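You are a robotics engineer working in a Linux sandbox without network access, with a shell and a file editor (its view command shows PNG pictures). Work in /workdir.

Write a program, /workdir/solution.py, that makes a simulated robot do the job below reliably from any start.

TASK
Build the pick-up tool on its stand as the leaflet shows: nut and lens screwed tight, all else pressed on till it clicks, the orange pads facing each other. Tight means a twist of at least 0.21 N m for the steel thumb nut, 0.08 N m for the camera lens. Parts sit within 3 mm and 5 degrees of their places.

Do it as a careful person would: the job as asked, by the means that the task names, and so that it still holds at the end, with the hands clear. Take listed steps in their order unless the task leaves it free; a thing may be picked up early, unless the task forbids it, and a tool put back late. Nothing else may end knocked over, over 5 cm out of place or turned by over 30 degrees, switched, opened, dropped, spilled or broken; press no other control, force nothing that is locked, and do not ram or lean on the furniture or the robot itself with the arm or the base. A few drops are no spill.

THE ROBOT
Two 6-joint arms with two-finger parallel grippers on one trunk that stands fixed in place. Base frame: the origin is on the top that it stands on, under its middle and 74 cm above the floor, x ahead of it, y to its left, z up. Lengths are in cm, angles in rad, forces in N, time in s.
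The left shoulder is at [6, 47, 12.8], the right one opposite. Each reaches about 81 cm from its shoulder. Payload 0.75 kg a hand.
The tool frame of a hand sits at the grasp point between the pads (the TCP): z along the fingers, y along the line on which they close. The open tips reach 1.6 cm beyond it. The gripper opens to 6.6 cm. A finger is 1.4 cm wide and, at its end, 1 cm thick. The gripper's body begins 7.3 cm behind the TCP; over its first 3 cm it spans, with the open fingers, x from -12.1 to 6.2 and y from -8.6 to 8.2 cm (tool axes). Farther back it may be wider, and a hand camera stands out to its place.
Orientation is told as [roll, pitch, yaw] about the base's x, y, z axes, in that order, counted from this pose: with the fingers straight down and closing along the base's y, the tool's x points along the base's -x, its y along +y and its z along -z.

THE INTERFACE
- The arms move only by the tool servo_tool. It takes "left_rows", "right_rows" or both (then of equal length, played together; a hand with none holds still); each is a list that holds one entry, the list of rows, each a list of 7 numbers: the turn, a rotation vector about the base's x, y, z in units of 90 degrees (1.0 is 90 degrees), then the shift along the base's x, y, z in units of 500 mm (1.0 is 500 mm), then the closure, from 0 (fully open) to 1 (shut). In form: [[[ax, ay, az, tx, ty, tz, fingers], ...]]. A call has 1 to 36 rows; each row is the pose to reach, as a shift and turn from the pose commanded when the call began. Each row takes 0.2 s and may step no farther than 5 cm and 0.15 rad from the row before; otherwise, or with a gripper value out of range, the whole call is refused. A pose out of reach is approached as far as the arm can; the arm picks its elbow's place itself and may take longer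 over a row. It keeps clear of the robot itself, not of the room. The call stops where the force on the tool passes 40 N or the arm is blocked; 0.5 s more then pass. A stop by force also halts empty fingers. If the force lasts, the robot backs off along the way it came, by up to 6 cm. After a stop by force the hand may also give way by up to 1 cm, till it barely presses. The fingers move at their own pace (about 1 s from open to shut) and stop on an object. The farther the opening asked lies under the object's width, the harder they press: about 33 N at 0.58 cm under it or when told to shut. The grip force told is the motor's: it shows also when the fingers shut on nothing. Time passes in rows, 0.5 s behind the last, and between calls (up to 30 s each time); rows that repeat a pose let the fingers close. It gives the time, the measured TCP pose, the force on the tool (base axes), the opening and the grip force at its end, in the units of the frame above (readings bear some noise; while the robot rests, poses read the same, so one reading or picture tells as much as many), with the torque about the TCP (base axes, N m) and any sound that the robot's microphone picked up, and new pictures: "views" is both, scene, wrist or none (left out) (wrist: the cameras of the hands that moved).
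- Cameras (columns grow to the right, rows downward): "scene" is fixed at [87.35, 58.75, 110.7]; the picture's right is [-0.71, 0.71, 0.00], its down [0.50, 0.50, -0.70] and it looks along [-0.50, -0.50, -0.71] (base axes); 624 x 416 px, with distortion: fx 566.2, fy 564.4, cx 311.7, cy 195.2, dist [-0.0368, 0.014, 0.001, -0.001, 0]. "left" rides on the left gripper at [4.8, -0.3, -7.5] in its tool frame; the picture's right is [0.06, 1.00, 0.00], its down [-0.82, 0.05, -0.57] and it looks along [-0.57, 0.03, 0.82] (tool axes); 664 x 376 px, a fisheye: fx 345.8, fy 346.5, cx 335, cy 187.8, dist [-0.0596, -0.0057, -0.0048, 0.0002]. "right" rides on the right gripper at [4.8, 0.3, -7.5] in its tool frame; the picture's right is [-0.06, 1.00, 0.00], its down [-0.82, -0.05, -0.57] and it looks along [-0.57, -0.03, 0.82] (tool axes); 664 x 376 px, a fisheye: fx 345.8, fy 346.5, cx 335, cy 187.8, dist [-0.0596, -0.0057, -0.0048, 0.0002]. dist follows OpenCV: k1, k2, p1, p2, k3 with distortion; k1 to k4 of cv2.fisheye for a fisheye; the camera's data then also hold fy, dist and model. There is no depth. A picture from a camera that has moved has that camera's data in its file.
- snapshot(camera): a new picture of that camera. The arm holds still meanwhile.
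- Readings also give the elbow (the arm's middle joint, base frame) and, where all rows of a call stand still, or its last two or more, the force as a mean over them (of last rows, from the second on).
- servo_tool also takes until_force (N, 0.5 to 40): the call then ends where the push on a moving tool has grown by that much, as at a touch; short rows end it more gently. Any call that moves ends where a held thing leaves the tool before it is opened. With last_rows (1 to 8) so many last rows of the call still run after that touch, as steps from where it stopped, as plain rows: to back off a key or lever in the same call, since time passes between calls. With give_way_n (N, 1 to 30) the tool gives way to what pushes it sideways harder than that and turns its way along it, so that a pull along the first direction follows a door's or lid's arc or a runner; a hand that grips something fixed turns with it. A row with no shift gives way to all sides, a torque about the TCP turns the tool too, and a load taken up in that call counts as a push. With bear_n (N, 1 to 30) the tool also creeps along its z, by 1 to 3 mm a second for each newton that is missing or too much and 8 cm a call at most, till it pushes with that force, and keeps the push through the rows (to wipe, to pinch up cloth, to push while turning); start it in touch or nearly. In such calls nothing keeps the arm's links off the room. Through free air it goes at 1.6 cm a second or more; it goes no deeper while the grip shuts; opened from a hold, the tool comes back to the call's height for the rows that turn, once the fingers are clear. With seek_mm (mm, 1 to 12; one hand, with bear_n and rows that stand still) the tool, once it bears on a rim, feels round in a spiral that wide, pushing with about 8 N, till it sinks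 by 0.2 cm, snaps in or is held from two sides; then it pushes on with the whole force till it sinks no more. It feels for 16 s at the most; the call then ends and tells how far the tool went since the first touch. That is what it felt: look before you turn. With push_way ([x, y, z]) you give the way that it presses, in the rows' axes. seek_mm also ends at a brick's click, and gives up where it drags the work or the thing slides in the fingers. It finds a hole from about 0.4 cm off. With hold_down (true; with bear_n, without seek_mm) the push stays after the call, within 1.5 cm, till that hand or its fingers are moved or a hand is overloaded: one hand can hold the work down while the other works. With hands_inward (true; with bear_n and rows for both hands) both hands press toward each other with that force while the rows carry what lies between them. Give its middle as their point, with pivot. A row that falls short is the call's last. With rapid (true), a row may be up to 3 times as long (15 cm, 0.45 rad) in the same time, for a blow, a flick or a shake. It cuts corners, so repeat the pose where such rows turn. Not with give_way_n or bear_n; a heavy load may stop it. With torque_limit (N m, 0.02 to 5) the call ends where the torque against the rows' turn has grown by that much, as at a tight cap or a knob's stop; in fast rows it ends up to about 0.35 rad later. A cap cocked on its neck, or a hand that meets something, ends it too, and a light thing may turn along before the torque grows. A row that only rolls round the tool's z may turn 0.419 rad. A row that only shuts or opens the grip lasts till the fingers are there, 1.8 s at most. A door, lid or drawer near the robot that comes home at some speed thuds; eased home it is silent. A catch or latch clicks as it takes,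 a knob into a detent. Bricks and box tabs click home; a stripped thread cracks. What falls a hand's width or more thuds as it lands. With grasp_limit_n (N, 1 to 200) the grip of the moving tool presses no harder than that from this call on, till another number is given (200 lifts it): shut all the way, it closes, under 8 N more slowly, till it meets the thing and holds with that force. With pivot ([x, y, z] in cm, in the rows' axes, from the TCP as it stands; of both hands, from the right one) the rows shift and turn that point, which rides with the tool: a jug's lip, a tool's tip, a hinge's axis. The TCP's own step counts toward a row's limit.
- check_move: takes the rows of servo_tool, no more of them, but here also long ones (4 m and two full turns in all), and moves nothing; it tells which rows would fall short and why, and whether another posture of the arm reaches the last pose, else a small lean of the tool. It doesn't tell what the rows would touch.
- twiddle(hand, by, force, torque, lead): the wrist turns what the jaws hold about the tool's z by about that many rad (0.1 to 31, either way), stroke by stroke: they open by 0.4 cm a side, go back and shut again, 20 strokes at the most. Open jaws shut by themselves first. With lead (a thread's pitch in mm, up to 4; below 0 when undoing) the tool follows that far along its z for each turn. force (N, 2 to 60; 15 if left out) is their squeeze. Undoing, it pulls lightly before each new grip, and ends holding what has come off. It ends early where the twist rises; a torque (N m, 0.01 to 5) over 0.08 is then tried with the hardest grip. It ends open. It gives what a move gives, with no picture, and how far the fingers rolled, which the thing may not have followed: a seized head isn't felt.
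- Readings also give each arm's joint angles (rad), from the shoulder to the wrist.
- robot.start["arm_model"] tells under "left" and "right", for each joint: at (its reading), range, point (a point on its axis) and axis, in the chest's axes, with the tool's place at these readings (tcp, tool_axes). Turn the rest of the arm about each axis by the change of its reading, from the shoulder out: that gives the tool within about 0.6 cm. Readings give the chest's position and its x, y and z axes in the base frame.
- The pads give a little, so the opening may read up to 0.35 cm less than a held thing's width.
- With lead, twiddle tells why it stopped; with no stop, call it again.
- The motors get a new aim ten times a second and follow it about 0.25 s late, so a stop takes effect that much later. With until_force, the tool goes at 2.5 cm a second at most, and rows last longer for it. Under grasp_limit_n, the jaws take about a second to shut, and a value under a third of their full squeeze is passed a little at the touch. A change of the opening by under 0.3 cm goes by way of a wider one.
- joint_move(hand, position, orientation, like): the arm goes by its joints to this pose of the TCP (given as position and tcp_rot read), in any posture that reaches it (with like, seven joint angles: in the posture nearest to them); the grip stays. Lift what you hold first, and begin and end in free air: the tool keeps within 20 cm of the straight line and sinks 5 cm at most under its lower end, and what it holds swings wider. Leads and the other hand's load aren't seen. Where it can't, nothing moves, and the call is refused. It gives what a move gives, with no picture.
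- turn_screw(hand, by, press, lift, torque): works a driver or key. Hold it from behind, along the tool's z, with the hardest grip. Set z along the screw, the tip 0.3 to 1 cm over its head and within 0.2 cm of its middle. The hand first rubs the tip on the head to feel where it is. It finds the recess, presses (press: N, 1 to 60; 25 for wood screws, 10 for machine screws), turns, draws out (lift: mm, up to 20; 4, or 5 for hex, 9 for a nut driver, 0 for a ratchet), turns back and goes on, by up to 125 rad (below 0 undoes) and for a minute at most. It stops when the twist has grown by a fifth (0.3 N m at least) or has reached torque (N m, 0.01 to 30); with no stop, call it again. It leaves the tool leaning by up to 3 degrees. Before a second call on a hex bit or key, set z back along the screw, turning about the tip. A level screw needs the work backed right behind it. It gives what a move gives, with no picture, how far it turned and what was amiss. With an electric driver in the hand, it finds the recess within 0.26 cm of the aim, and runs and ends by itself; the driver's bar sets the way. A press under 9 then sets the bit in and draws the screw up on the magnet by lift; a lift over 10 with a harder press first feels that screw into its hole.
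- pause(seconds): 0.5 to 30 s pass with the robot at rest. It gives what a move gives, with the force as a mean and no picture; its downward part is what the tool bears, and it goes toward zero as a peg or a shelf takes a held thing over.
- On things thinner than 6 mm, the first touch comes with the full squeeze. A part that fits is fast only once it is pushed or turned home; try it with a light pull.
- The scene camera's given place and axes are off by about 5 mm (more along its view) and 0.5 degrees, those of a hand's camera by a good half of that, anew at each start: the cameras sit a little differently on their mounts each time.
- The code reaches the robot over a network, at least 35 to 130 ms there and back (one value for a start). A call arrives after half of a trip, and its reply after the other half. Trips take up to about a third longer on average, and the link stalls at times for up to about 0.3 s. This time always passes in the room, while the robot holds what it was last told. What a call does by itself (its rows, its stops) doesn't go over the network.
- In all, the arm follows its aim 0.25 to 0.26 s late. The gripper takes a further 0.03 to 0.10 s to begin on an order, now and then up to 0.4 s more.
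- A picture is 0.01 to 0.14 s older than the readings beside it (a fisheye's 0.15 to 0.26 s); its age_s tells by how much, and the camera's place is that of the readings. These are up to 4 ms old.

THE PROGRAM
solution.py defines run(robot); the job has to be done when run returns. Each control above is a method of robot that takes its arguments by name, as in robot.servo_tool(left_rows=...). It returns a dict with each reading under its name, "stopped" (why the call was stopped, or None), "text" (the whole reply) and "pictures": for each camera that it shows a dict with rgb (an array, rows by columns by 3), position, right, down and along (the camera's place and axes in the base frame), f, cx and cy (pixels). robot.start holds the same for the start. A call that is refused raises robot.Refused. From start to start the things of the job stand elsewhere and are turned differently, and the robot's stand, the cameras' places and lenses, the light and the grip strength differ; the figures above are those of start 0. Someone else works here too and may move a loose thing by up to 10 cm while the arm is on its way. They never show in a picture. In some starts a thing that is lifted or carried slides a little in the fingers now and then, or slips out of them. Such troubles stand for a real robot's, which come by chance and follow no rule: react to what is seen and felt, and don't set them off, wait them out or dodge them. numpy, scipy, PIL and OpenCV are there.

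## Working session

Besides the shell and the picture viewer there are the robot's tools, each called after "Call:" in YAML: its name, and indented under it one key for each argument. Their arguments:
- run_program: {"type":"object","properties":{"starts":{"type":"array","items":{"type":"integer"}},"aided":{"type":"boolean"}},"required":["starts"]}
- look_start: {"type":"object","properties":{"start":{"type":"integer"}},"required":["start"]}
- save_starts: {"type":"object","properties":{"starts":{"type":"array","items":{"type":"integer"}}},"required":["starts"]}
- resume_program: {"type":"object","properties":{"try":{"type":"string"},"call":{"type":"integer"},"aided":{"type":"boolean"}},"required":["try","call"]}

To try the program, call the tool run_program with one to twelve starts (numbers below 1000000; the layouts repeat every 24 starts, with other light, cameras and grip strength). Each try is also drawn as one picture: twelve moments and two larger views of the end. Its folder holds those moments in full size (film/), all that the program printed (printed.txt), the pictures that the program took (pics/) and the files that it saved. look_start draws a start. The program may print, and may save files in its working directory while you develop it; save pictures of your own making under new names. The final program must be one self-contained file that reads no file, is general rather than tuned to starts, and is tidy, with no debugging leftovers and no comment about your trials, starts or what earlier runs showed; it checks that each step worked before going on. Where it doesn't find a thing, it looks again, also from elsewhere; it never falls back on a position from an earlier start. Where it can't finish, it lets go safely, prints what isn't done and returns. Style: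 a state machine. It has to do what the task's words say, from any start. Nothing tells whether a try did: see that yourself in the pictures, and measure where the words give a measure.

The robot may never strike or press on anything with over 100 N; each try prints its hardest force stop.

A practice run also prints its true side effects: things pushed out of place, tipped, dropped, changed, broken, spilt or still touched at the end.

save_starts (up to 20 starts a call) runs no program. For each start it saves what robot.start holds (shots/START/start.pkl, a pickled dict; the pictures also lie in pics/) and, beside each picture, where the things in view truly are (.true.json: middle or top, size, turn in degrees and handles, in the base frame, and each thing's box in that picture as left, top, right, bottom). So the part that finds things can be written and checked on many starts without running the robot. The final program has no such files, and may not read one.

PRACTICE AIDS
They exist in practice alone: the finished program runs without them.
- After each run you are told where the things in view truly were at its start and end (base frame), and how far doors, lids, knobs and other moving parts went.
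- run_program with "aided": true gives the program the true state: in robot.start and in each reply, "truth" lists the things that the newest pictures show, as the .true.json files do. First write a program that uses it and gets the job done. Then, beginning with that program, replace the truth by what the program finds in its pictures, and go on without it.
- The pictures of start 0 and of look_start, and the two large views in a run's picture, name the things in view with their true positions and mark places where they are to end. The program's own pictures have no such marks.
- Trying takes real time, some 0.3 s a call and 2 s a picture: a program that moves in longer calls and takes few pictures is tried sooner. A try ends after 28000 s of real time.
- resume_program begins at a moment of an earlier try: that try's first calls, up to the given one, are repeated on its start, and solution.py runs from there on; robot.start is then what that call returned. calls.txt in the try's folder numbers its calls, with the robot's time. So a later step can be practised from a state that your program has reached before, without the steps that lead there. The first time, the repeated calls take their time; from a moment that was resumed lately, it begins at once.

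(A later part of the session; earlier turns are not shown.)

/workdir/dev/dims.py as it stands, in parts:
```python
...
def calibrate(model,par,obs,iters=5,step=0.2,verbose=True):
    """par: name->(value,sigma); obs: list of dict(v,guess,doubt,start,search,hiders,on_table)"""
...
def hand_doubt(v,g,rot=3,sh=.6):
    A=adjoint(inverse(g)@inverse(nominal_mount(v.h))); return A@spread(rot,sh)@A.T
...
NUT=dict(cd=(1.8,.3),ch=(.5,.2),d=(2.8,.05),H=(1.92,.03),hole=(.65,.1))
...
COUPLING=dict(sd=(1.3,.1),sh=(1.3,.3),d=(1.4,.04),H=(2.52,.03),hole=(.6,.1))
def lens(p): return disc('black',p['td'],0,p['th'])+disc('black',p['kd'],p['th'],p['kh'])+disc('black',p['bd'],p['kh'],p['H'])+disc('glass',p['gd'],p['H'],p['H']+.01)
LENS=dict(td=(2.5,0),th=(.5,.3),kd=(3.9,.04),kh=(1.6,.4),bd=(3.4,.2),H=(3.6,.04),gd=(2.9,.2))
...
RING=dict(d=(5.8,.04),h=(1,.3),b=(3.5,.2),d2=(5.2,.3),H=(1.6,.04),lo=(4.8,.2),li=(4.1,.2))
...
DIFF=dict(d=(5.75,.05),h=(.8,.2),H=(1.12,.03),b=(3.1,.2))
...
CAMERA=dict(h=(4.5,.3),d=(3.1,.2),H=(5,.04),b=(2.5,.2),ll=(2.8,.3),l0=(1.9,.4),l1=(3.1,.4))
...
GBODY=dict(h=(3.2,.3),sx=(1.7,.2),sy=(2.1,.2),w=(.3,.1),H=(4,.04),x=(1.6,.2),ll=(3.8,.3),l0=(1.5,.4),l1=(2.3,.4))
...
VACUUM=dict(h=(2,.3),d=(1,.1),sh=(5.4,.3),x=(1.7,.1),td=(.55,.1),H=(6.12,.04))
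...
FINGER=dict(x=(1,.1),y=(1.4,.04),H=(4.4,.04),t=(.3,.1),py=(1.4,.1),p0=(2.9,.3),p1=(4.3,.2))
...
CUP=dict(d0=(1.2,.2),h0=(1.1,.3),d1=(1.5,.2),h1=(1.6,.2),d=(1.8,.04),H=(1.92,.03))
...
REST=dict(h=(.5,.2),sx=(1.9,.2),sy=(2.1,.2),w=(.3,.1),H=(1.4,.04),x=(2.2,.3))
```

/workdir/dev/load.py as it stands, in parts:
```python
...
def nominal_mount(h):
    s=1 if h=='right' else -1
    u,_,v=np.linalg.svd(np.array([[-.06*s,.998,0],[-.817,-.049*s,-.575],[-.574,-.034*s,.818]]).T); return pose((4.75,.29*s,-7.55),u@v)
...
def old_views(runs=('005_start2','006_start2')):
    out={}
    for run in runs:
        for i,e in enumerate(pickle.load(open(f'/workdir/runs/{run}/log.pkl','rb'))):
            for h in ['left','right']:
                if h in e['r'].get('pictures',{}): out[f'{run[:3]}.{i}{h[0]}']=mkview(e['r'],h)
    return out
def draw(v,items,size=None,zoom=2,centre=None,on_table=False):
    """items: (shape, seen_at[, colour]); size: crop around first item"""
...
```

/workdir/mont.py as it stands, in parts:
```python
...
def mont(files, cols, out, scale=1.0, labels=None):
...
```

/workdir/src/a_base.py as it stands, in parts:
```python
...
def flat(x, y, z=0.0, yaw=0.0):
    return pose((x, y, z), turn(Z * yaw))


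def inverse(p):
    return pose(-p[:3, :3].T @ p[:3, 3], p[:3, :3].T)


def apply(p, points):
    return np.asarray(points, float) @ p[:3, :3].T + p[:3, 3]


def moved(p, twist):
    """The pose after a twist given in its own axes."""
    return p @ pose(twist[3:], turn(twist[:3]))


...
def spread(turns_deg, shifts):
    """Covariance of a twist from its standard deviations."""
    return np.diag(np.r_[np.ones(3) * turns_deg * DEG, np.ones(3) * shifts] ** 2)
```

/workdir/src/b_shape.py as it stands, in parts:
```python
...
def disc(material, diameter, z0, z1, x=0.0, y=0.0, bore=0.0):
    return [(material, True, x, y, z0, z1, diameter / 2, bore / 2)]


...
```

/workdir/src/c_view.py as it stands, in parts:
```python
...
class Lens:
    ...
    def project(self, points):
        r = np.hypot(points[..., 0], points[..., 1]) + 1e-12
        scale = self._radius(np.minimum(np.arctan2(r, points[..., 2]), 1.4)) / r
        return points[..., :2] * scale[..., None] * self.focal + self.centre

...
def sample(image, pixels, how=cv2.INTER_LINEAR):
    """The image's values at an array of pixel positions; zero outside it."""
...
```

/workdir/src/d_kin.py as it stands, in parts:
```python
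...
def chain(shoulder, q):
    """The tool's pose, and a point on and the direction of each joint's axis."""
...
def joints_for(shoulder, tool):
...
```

View /workdir/v/a.png

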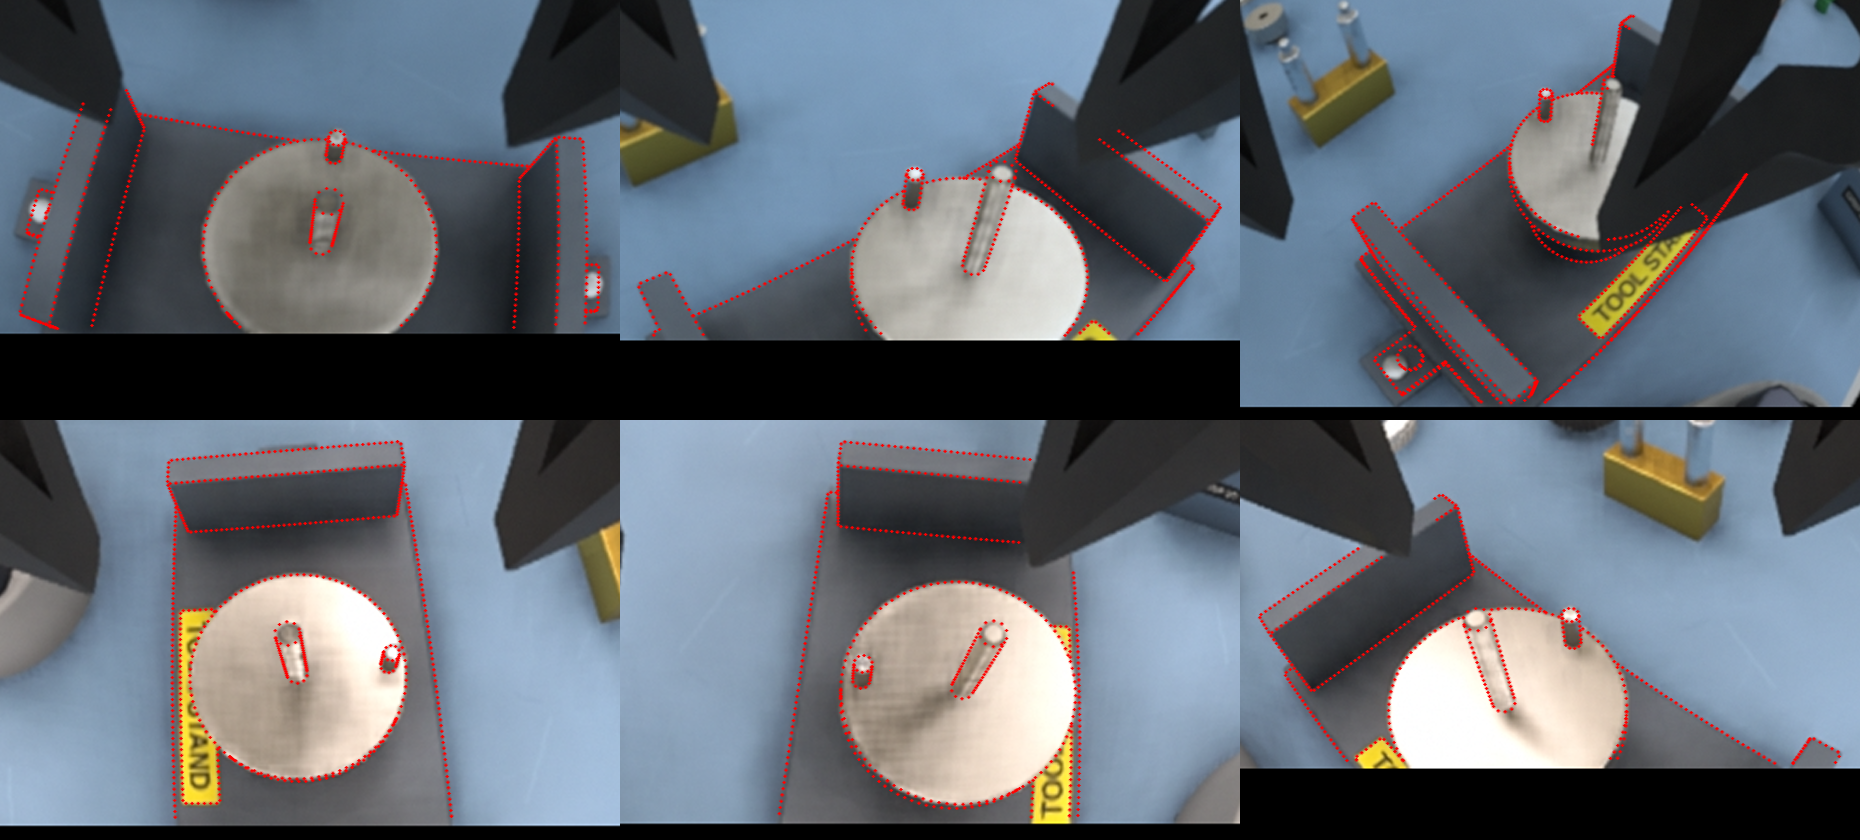

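```bash
cd /workdir; cat > dev/t3.py <<'E'
from dims import *
V=old_views()
SH={'left':np.array([6,47,12.8]),'right':np.array([6,-47,12.8])}
xs=pickle.load(open('xs.pkl','rb'))
def cam(x,v): return chain(SH[v.h],joints_for(SH[v.h],v.read)+x[:6])[0]@moved(nominal_mount(v.h),x[6:12])
ims=[]
for name,m,par,P in [('nut',nut,NUT,flat(34.8,-1.5)),('coupling',coupling,COUPLING,flat(27.9,16.1)),('lens',lens,LENS,flat(27.8,5.3)),('ring',ringlight,RING,flat(16.6,23.7)),('diff',diffuser,DIFF,flat(19.2,13.9)),
  ('camera',camera,CAMERA,flat(41.3,19.1,0,-55*DEG)),('gbody',gbody,GBODY,flat(1,-15.8,0,166*DEG)),('vac',vacuum,VACUUM,flat(24.9,-1.9,0,93*DEG)),('finger',finger,FINGER,flat(12.2,-22.7,0,-109*DEG+np.pi)@flat(-.15,0)),('cup',cup,CUP,flat(36,-40.1)),('rest',rest,REST,flat(14.2,-31,0,-90*DEG))]:
    obs=[]
    for n,v in V.items():
        g=inverse(cam(xs[v.h],v))@P; d=np.linalg.norm(g[:3,3]); uv=v.lens.project(apply(g,[0,0,1]))
        if d<24 and sample(v.clear,uv[None])[0]>0 and not(name=='lens' and n[:3]=='005'):
            obs.append(dict(v=v,guess=g,doubt=hand_doubt(v,g,.3,.1)+spread([.01,.01,1],[.1,.1,.03]),search=9,n=n,d=d,min=.45))
    obs.sort(key=lambda o:o['d']); obs=obs[:12]; print(name,len(obs))
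    val,sh=calibrate(m,par,obs,10,0.1)
    ims+=[draw(o['v'],[(sh,o['start'])],310) for o in obs[:2]]
mont(ims,6,'/workdir/v/a.png')
E
cd dev; python3 t3.py
```

```text
nut 12
cd=1.299(111) ch=0.582(33) d=2.740(10) H=1.949(25) hole=0.636(13)
support [0.58 0.68 0.7  0.75 0.7  0.71 0.61 0.62 0.42 0.68 0.72 0.7 ]
coupling 11
sd=1.380(12) sh=1.423(15) d=1.392(9) H=2.473(14) hole=0.564(16)
support [0.66 0.72 0.78 0.4  0.77 0.74 0.77 0.79 0.75 0.72 0.83]
lens 7
th=0.500(300) kd=3.900(40) kh=1.600(400) bd=3.400(200) H=3.600(40) gd=2.900(200)
support [0.31 0.32 0.26 0.33 0.35 0.31 0.36]
ring 10
d=5.818(14) h=0.792(11) b=3.487(10) d2=5.085(13) H=1.509(9) lo=4.649(12) li=3.956(11)
support [0.61 0.54 0.64 0.47 0.67 0.51 0.65 0.58 0.56 0.61]
diff 12
d=5.790(14) h=0.704(13) H=1.049(10) b=3.160(10)
support [0.87 0.78 0.84 0.83 0.75 0.81 0.8  0.73 0.77 0.73 0.8  0.81]
camera 12
h=4.370(16) d=3.112(12) H=4.896(16) b=2.592(7) ll=2.629(36) l0=1.911(19) l1=3.122(18)
support [0.5  0.25 0.47 0.48 0.53 0.51 0.22 0.52 0.6  0.42 0.57 0.55]
gbody 9
h=3.483(28) sx=1.675(5) sy=2.081(6) w=0.283(3) H=4.287(27) x=1.640(3) ll=3.876(71) l0=1.969(37) l1=2.281(34)
support [0.64 0.62 0.53 0.66 0.66 0.66 0.27 0.57 0.59]
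vac 12
h=2.302(14) d=0.992(6) sh=5.346(17) x=1.620(4) td=0.447(9) H=6.028(18)
support [0.64 0.28 0.69 0.69 0.73 0.53 0.7  0.77 0.72 0.41 0.7  0.59]
finger 12
x=0.947(8) y=1.375(10) H=4.382(19) t=0.318(26) py=1.368(27) p0=3.169(81) p1=4.374(23)
support [0.67 0.46 0.49 0.52 0.4  0.65 0.48 0.68 0.47 0.51 0.46 0.54]
cup 3
d0=1.339(27) h0=1.130(153) d1=1.515(84) h1=1.708(53) d=1.820(14) H=1.897(24)
support [0.74 0.63 0.76]
rest 6
h=0.302(33) sx=1.947(11) sy=2.293(11) w=0.336(8) H=1.243(29) x=2.217(6)
support [0.56 0.6  0.58 0.57 0.58 0.58]
```

View /workdir/v/a.png

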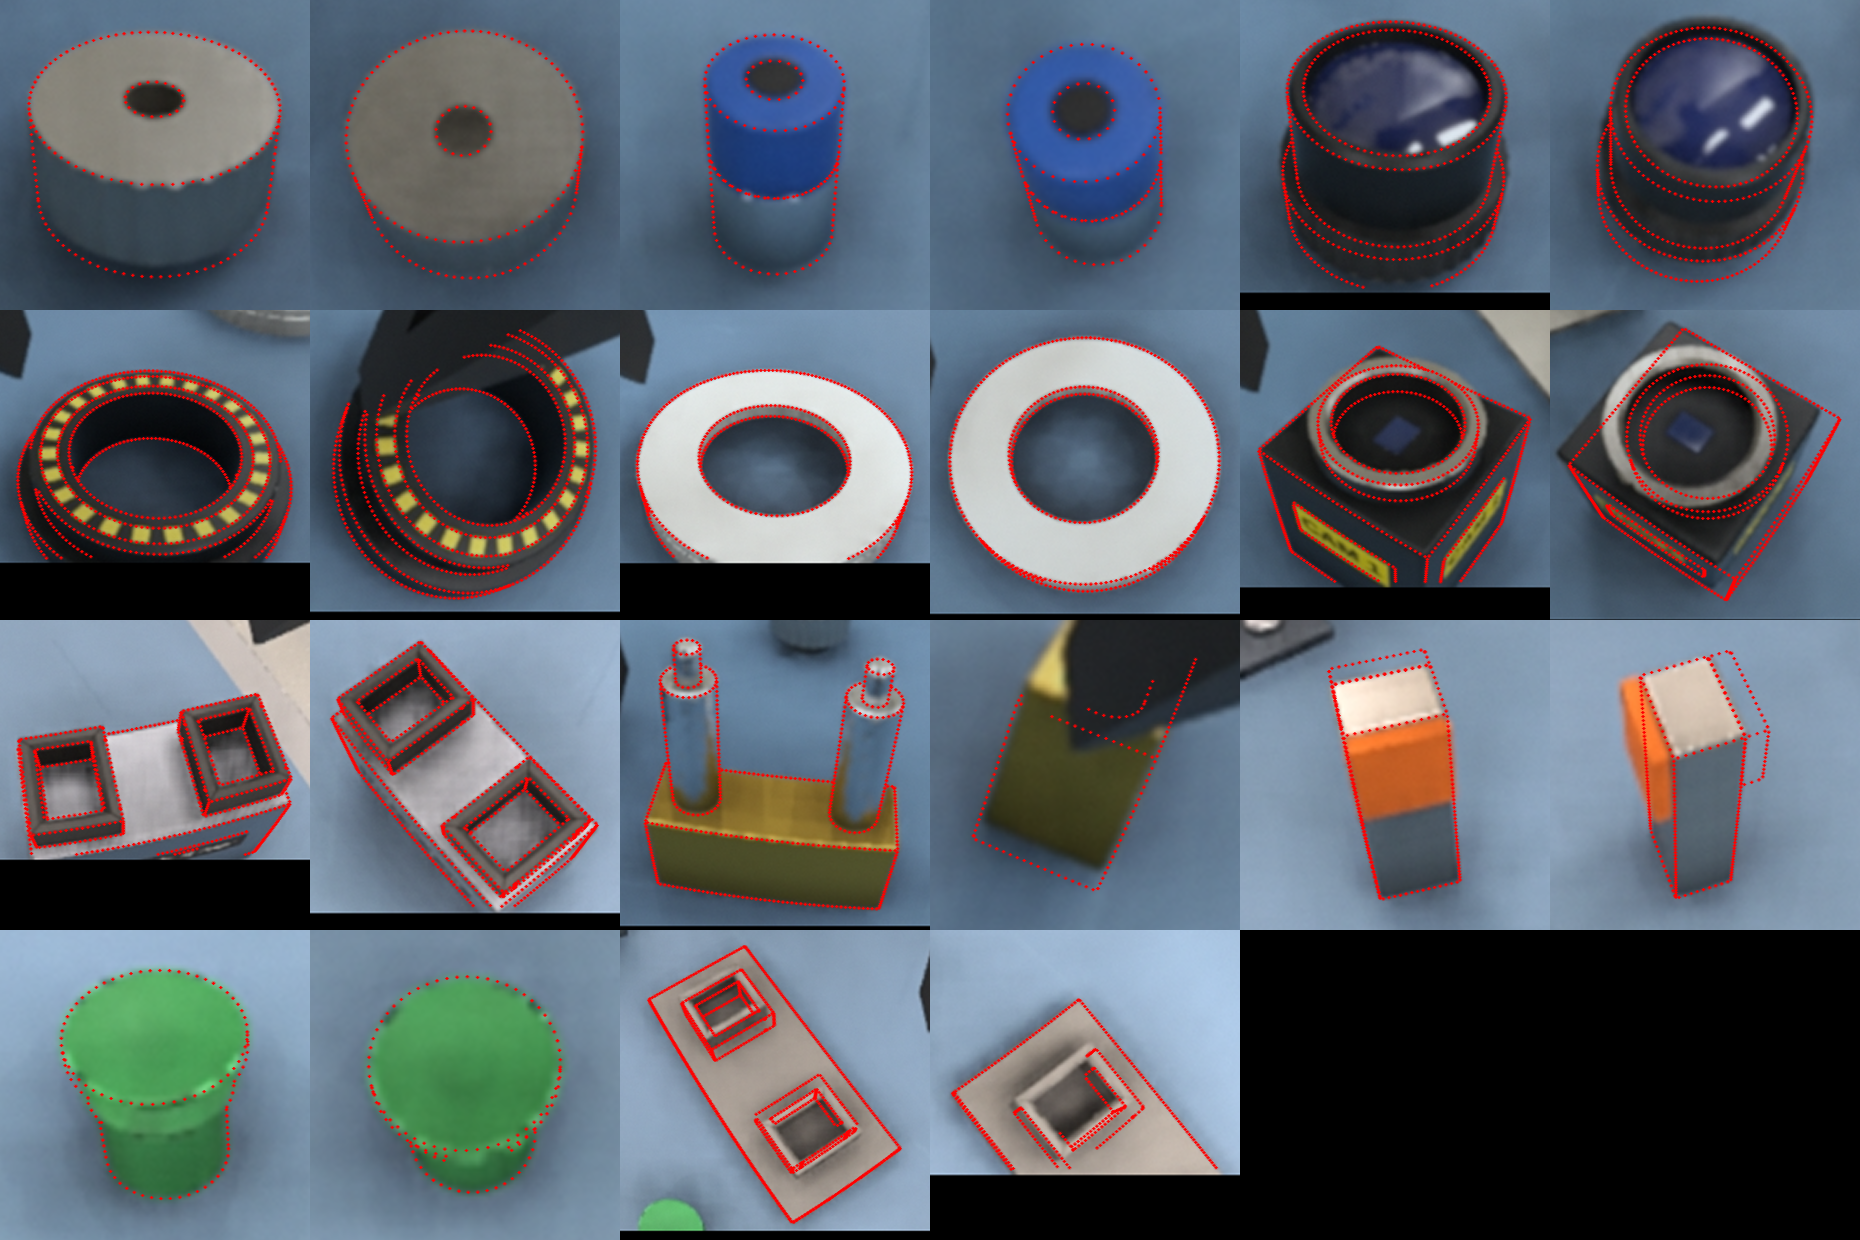

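```bash
cd /workdir/dev; python3 - <<'E'
s=open('dims.py').read()
s+='''
def lens(p): return disc('black',p['td'],0,p['th'])+disc('black',p['kd'],p['th'],p['kh'])+disc('black',p['bd'],p['kh'],p['gh'])+disc('black',p['bd'],p['gh'],p['H'],bore=p['gd'])+disc('glass',p['gd'],p['gh'],p['gh']+.01)
LENS=dict(td=(2.5,0),th=(.8,.3),kd=(3.88,.04),kh=(1.9,.4),bd=(3.4,.2),H=(3.6,0),gd=(2.95,.2),gh=(3.3,.2))
CAMERA=dict(h=(4.45,.3),d=(3.3,.2),H=(5,0),b=(2.6,.2),ll=(2.8,.3),l0=(2.0,.4),l1=(3.2,.4))
GBODY=dict(h=(3.2,.3),sx=(1.68,.2),sy=(2.08,.2),w=(.3,.1),H=(4,0),x=(1.62,.2),ll=(3.8,.3),l0=(1.4,.4),l1=(2.1,.4))
VACUUM.update(H=(6.1,0),h=(2.35,.2),x=(1.62,.1)); RING.update(H=(1.6,0),h=(.9,.2)); DIFF.update(H=(1.1,0)); FINGER.update(H=(4.4,0)); CUP.update(H=(1.9,0)); COUPLING.update(H=(2.5,0),sh=(1.45,.2)); NUT.update(H=(1.9,0),cd=(1.6,0),ch=(.6,.2))
def rest(p):
    o=box('steel',9,4,0,p['h'])
    for s in 'ab': o+=rim('steel',p['sx'],p['sy'],p['w'],p['h'],p['H'],p[s])
    return o
REST=dict(h=(.5,.2),sx=(1.7,.2),sy=(2.1,.2),w=(.3,.1),H=(1.4,0),a=(2.1,.3),b=(-2.1,.3))
'''
open('dims.py','w').write(s)
s=open('t3.py').read()
s=s.replace('-109*DEG+np.pi','-109*DEG').replace('[.1,.1,.03]','[.12,.12,.12]').replace('search=9','search=13').replace('min=.45','min=.38').replace("    ims+=[","    print('dz',np.array([(cam(xs[o['v'].h],o['v'])@o['start'])[2,3] for o in obs]))\n    if name in('lens','camera','gbody','finger','rest','ring'): ims+=[")
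open('t3.py','w').write(s)
E
python3 t3.py | grep -v support
```

```text
nut 12
ch=0.711(21) d=2.746(11) hole=0.635(13)
dz [ 0.11  0.09  0.17  0.06  0.17  0.07 -0.02 -0.01  0.11  0.2   0.19  0.23]
coupling 11
sd=1.367(12) sh=1.443(11) d=1.387(9) hole=0.563(15)
dz [0.13 0.19 0.18 0.15 0.17 0.17 0.11 0.17 0.22 0.29 0.01]
lens 7
th=0.834(18) kd=3.874(17) kh=2.091(11) bd=3.351(15) gd=2.834(16) gh=3.304(10)
dz [ 0.06  0.08 -0.16  0.24  0.18  0.05  0.16]
ring 10
d=5.768(17) h=0.944(9) b=3.496(11) d2=5.098(15) lo=4.649(14) li=3.957(13)
dz [ 0.11  0.07  0.05  0.11  0.04 -0.01 -0.06 -0.04 -0.08 -0.03]
diff 12
d=5.771(17) h=0.752(9) b=3.153(11)
dz [ 0.09  0.07  0.09  0.12  0.04  0.1   0.13  0.21  0.14  0.03 -0.08  0.07]
camera 12
h=4.421(7) d=3.419(6) b=2.575(6) ll=2.652(35) l0=1.937(15) l1=3.168(13)
dz [-0.01  0.01 -0.01  0.06 -0.04 -0.05 -0.03 -0.03  0.05  0.23 -0.1  -0.1 ]
gbody 9
h=3.196(8) sx=1.669(5) sy=2.077(6) w=0.283(3) x=1.635(3) ll=3.868(73) l0=1.687(25) l1=2.004(21)
dz [-0.08  0.5   0.54  0.52  0.55  0.44  0.54  0.62  0.44]
vac 12
h=2.327(10) d=0.992(6) sh=5.385(12) x=1.622(4) td=0.440(10)
dz [-0.08  0.09 -0.09 -0.06 -0.11 -0.1   0.12 -0.19 -0.09 -0.17  0.04 -0.13]
finger 12
x=0.955(7) y=1.347(9) t=0.314(6) py=1.371(12) p0=2.871(22) p1=4.394(12)
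dz [-0.05 -0.    0.02 -0.06 -0.06 -0.11 -0.01 -0.01 -0.12 -0.02 -0.09 -0.09]
cup 3
d0=1.344(26) h0=1.137(152) d1=1.520(85) h1=1.709(49) d=1.827(15)
dz [-0.07 -0.16 -0.18]
rest 6
h=0.410(24) sx=1.830(12) sy=2.273(11) w=0.342(8) a=2.168(10) b=-2.125(13)
dz [-0.11 -0.08 -0.25 -0.23 -0.24 -0.22]
```

View /workdir/v/a.png

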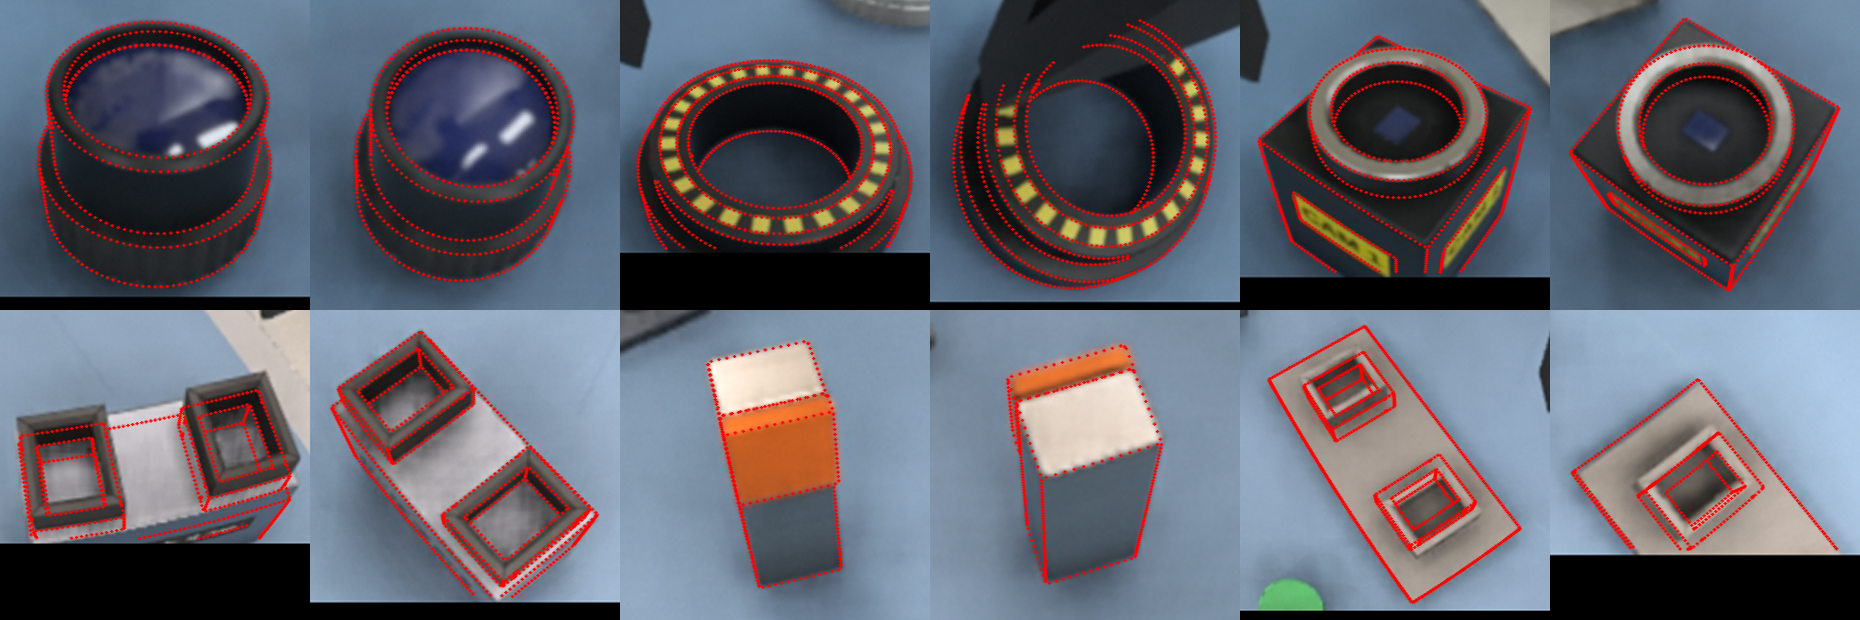

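```bash
cd /workdir/dev; cat > t4.py <<'E'
from dims import *
V=old_views()
SH={'left':np.array([6,47,12.8]),'right':np.array([6,-47,12.8])}
xs=pickle.load(open('xs.pkl','rb'))
def cam(x,v): return chain(SH[v.h],joints_for(SH[v.h],v.read)+x[:6])[0]@moved(nominal_mount(v.h),x[6:12])
P=flat(1,-15.8,0,166*DEG); obs=[]
GBODY.update(h=(3.7,.5),H=(4.5,.5),l0=(2,.5),l1=(2.8,.5))
for n,v in V.items():
    g=inverse(cam(xs[v.h],v))@P; d=np.linalg.norm(g[:3,3]); uv=v.lens.project(apply(g,[0,0,2]))
    if d<30 and sample(v.clear,uv[None])[0]>0: obs.append(dict(v=v,guess=g,doubt=hand_doubt(v,g,.3,.1)+spread([.01,.01,1],[.12,.12,.03]),search=12,n=n,d=d,min=.4))
obs.sort(key=lambda o:o['d']); print([o['n'] for o in obs])
val,sh=calibrate(gbody,GBODY,obs,10,0.1)
print('dz',np.array([(cam(xs[o['v'].h],o['v'])@o['start'])[2,3] for o in obs]))
mont([draw(o['v'],[(sh,o['start'])],310) for o in obs[:12]],6,'/workdir/v/a.png')
E
python3 t4.py
```

```text
['006.118r', '005.122r', '005.121r', '005.120r', '006.117r', '006.119r', '006.116r', '006.114r', '005.117r', '006.115r', '006.52l', '005.118r', '006.51l', '005.29l', '005.25l', '006.46l', '006.109r', '005.24l', '005.27l']
h=3.946(12) sx=1.640(4) sy=2.041(5) w=0.276(3) H=4.737(12) x=1.610(2) ll=3.815(35) l0=2.172(22) l1=2.803(15)
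support [0.64 0.56 0.55 0.68 0.71 0.65 0.69 0.66 0.66 0.61 0.62 0.66 0.66 0.57 0.53 0.6  0.67 0.62 0.58]
dz [-0.   -0.05 -0.05 -0.06 -0.01 -0.04 -0.04 -0.01 -0.11 -0.02 -0.01 -0.05  0.07  0.07  0.02  0.01 -0.06  0.04  0.13]
```

View /workdir/v/a.png

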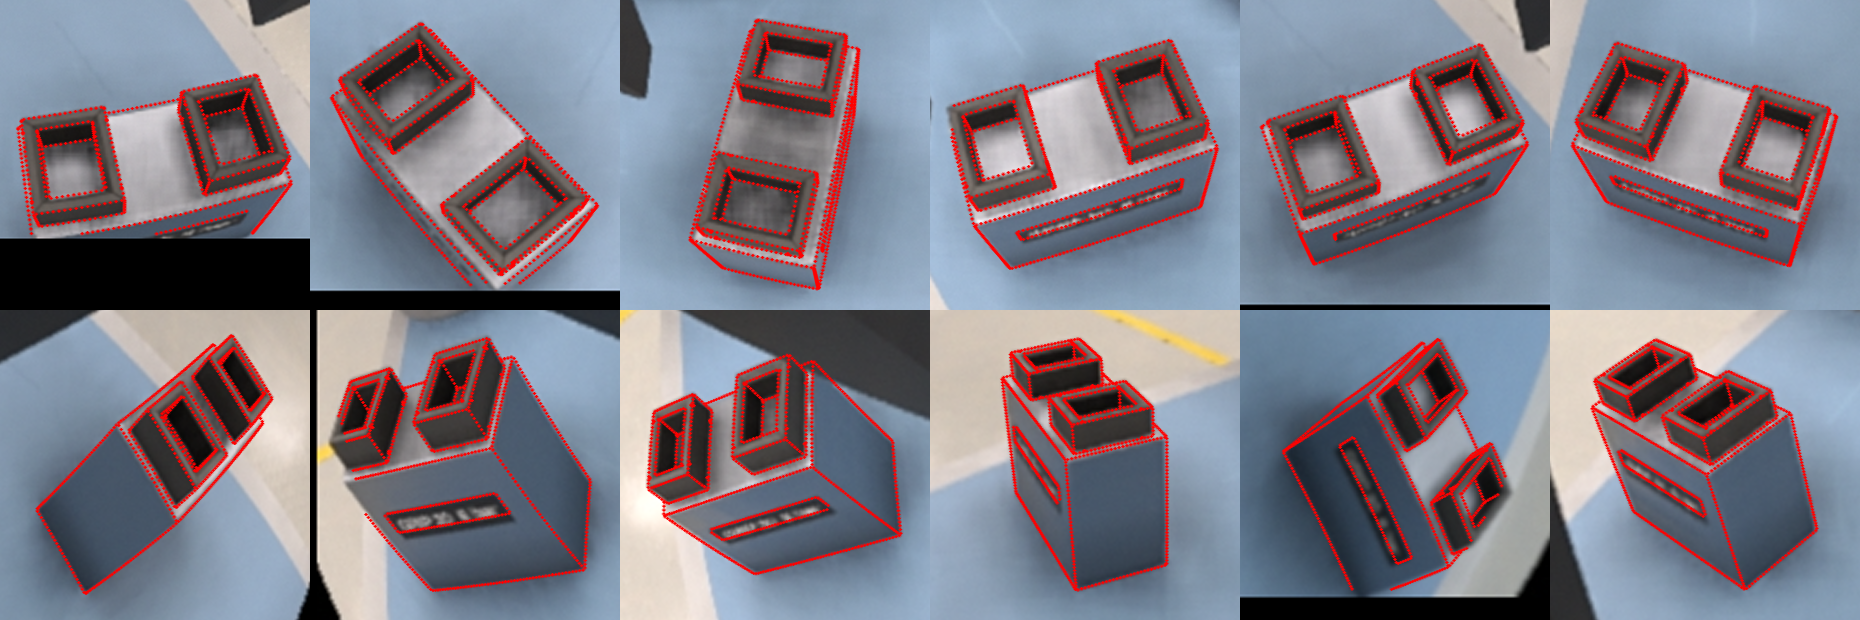

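```bash
cd /workdir; ls; ls src dev runs; wc -l src/*.py dev/*.py
```

```text
dev
lay.py
mont.py
pics
runs
shots
solution.py
src
start0
v
dev:
crop.py
dims.py
e1.py
e2.py
fing.py
geo.py
lib0.py
load.py
t1.py
t2.py
t3.py
t4.py
x_left.pkl
xs.pkl

runs:
002_start1
004_start1
005_start2
006_start2

src:
ORDER
a_base.py
b_models.py
b_shape.py
c_view.py
d_kin.py
   74 src/a_base.py
   20 src/b_models.py
   95 src/b_shape.py
  189 src/c_view.py
   33 src/d_kin.py
   24 dev/crop.py
  102 dev/dims.py
   28 dev/e1.py
   42 dev/e2.py
   26 dev/fing.py
   17 dev/geo.py
   49 dev/lib0.py
   42 dev/load.py
   21 dev/t1.py
   18 dev/t2.py
   18 dev/t3.py
   14 dev/t4.py
  812 total
```

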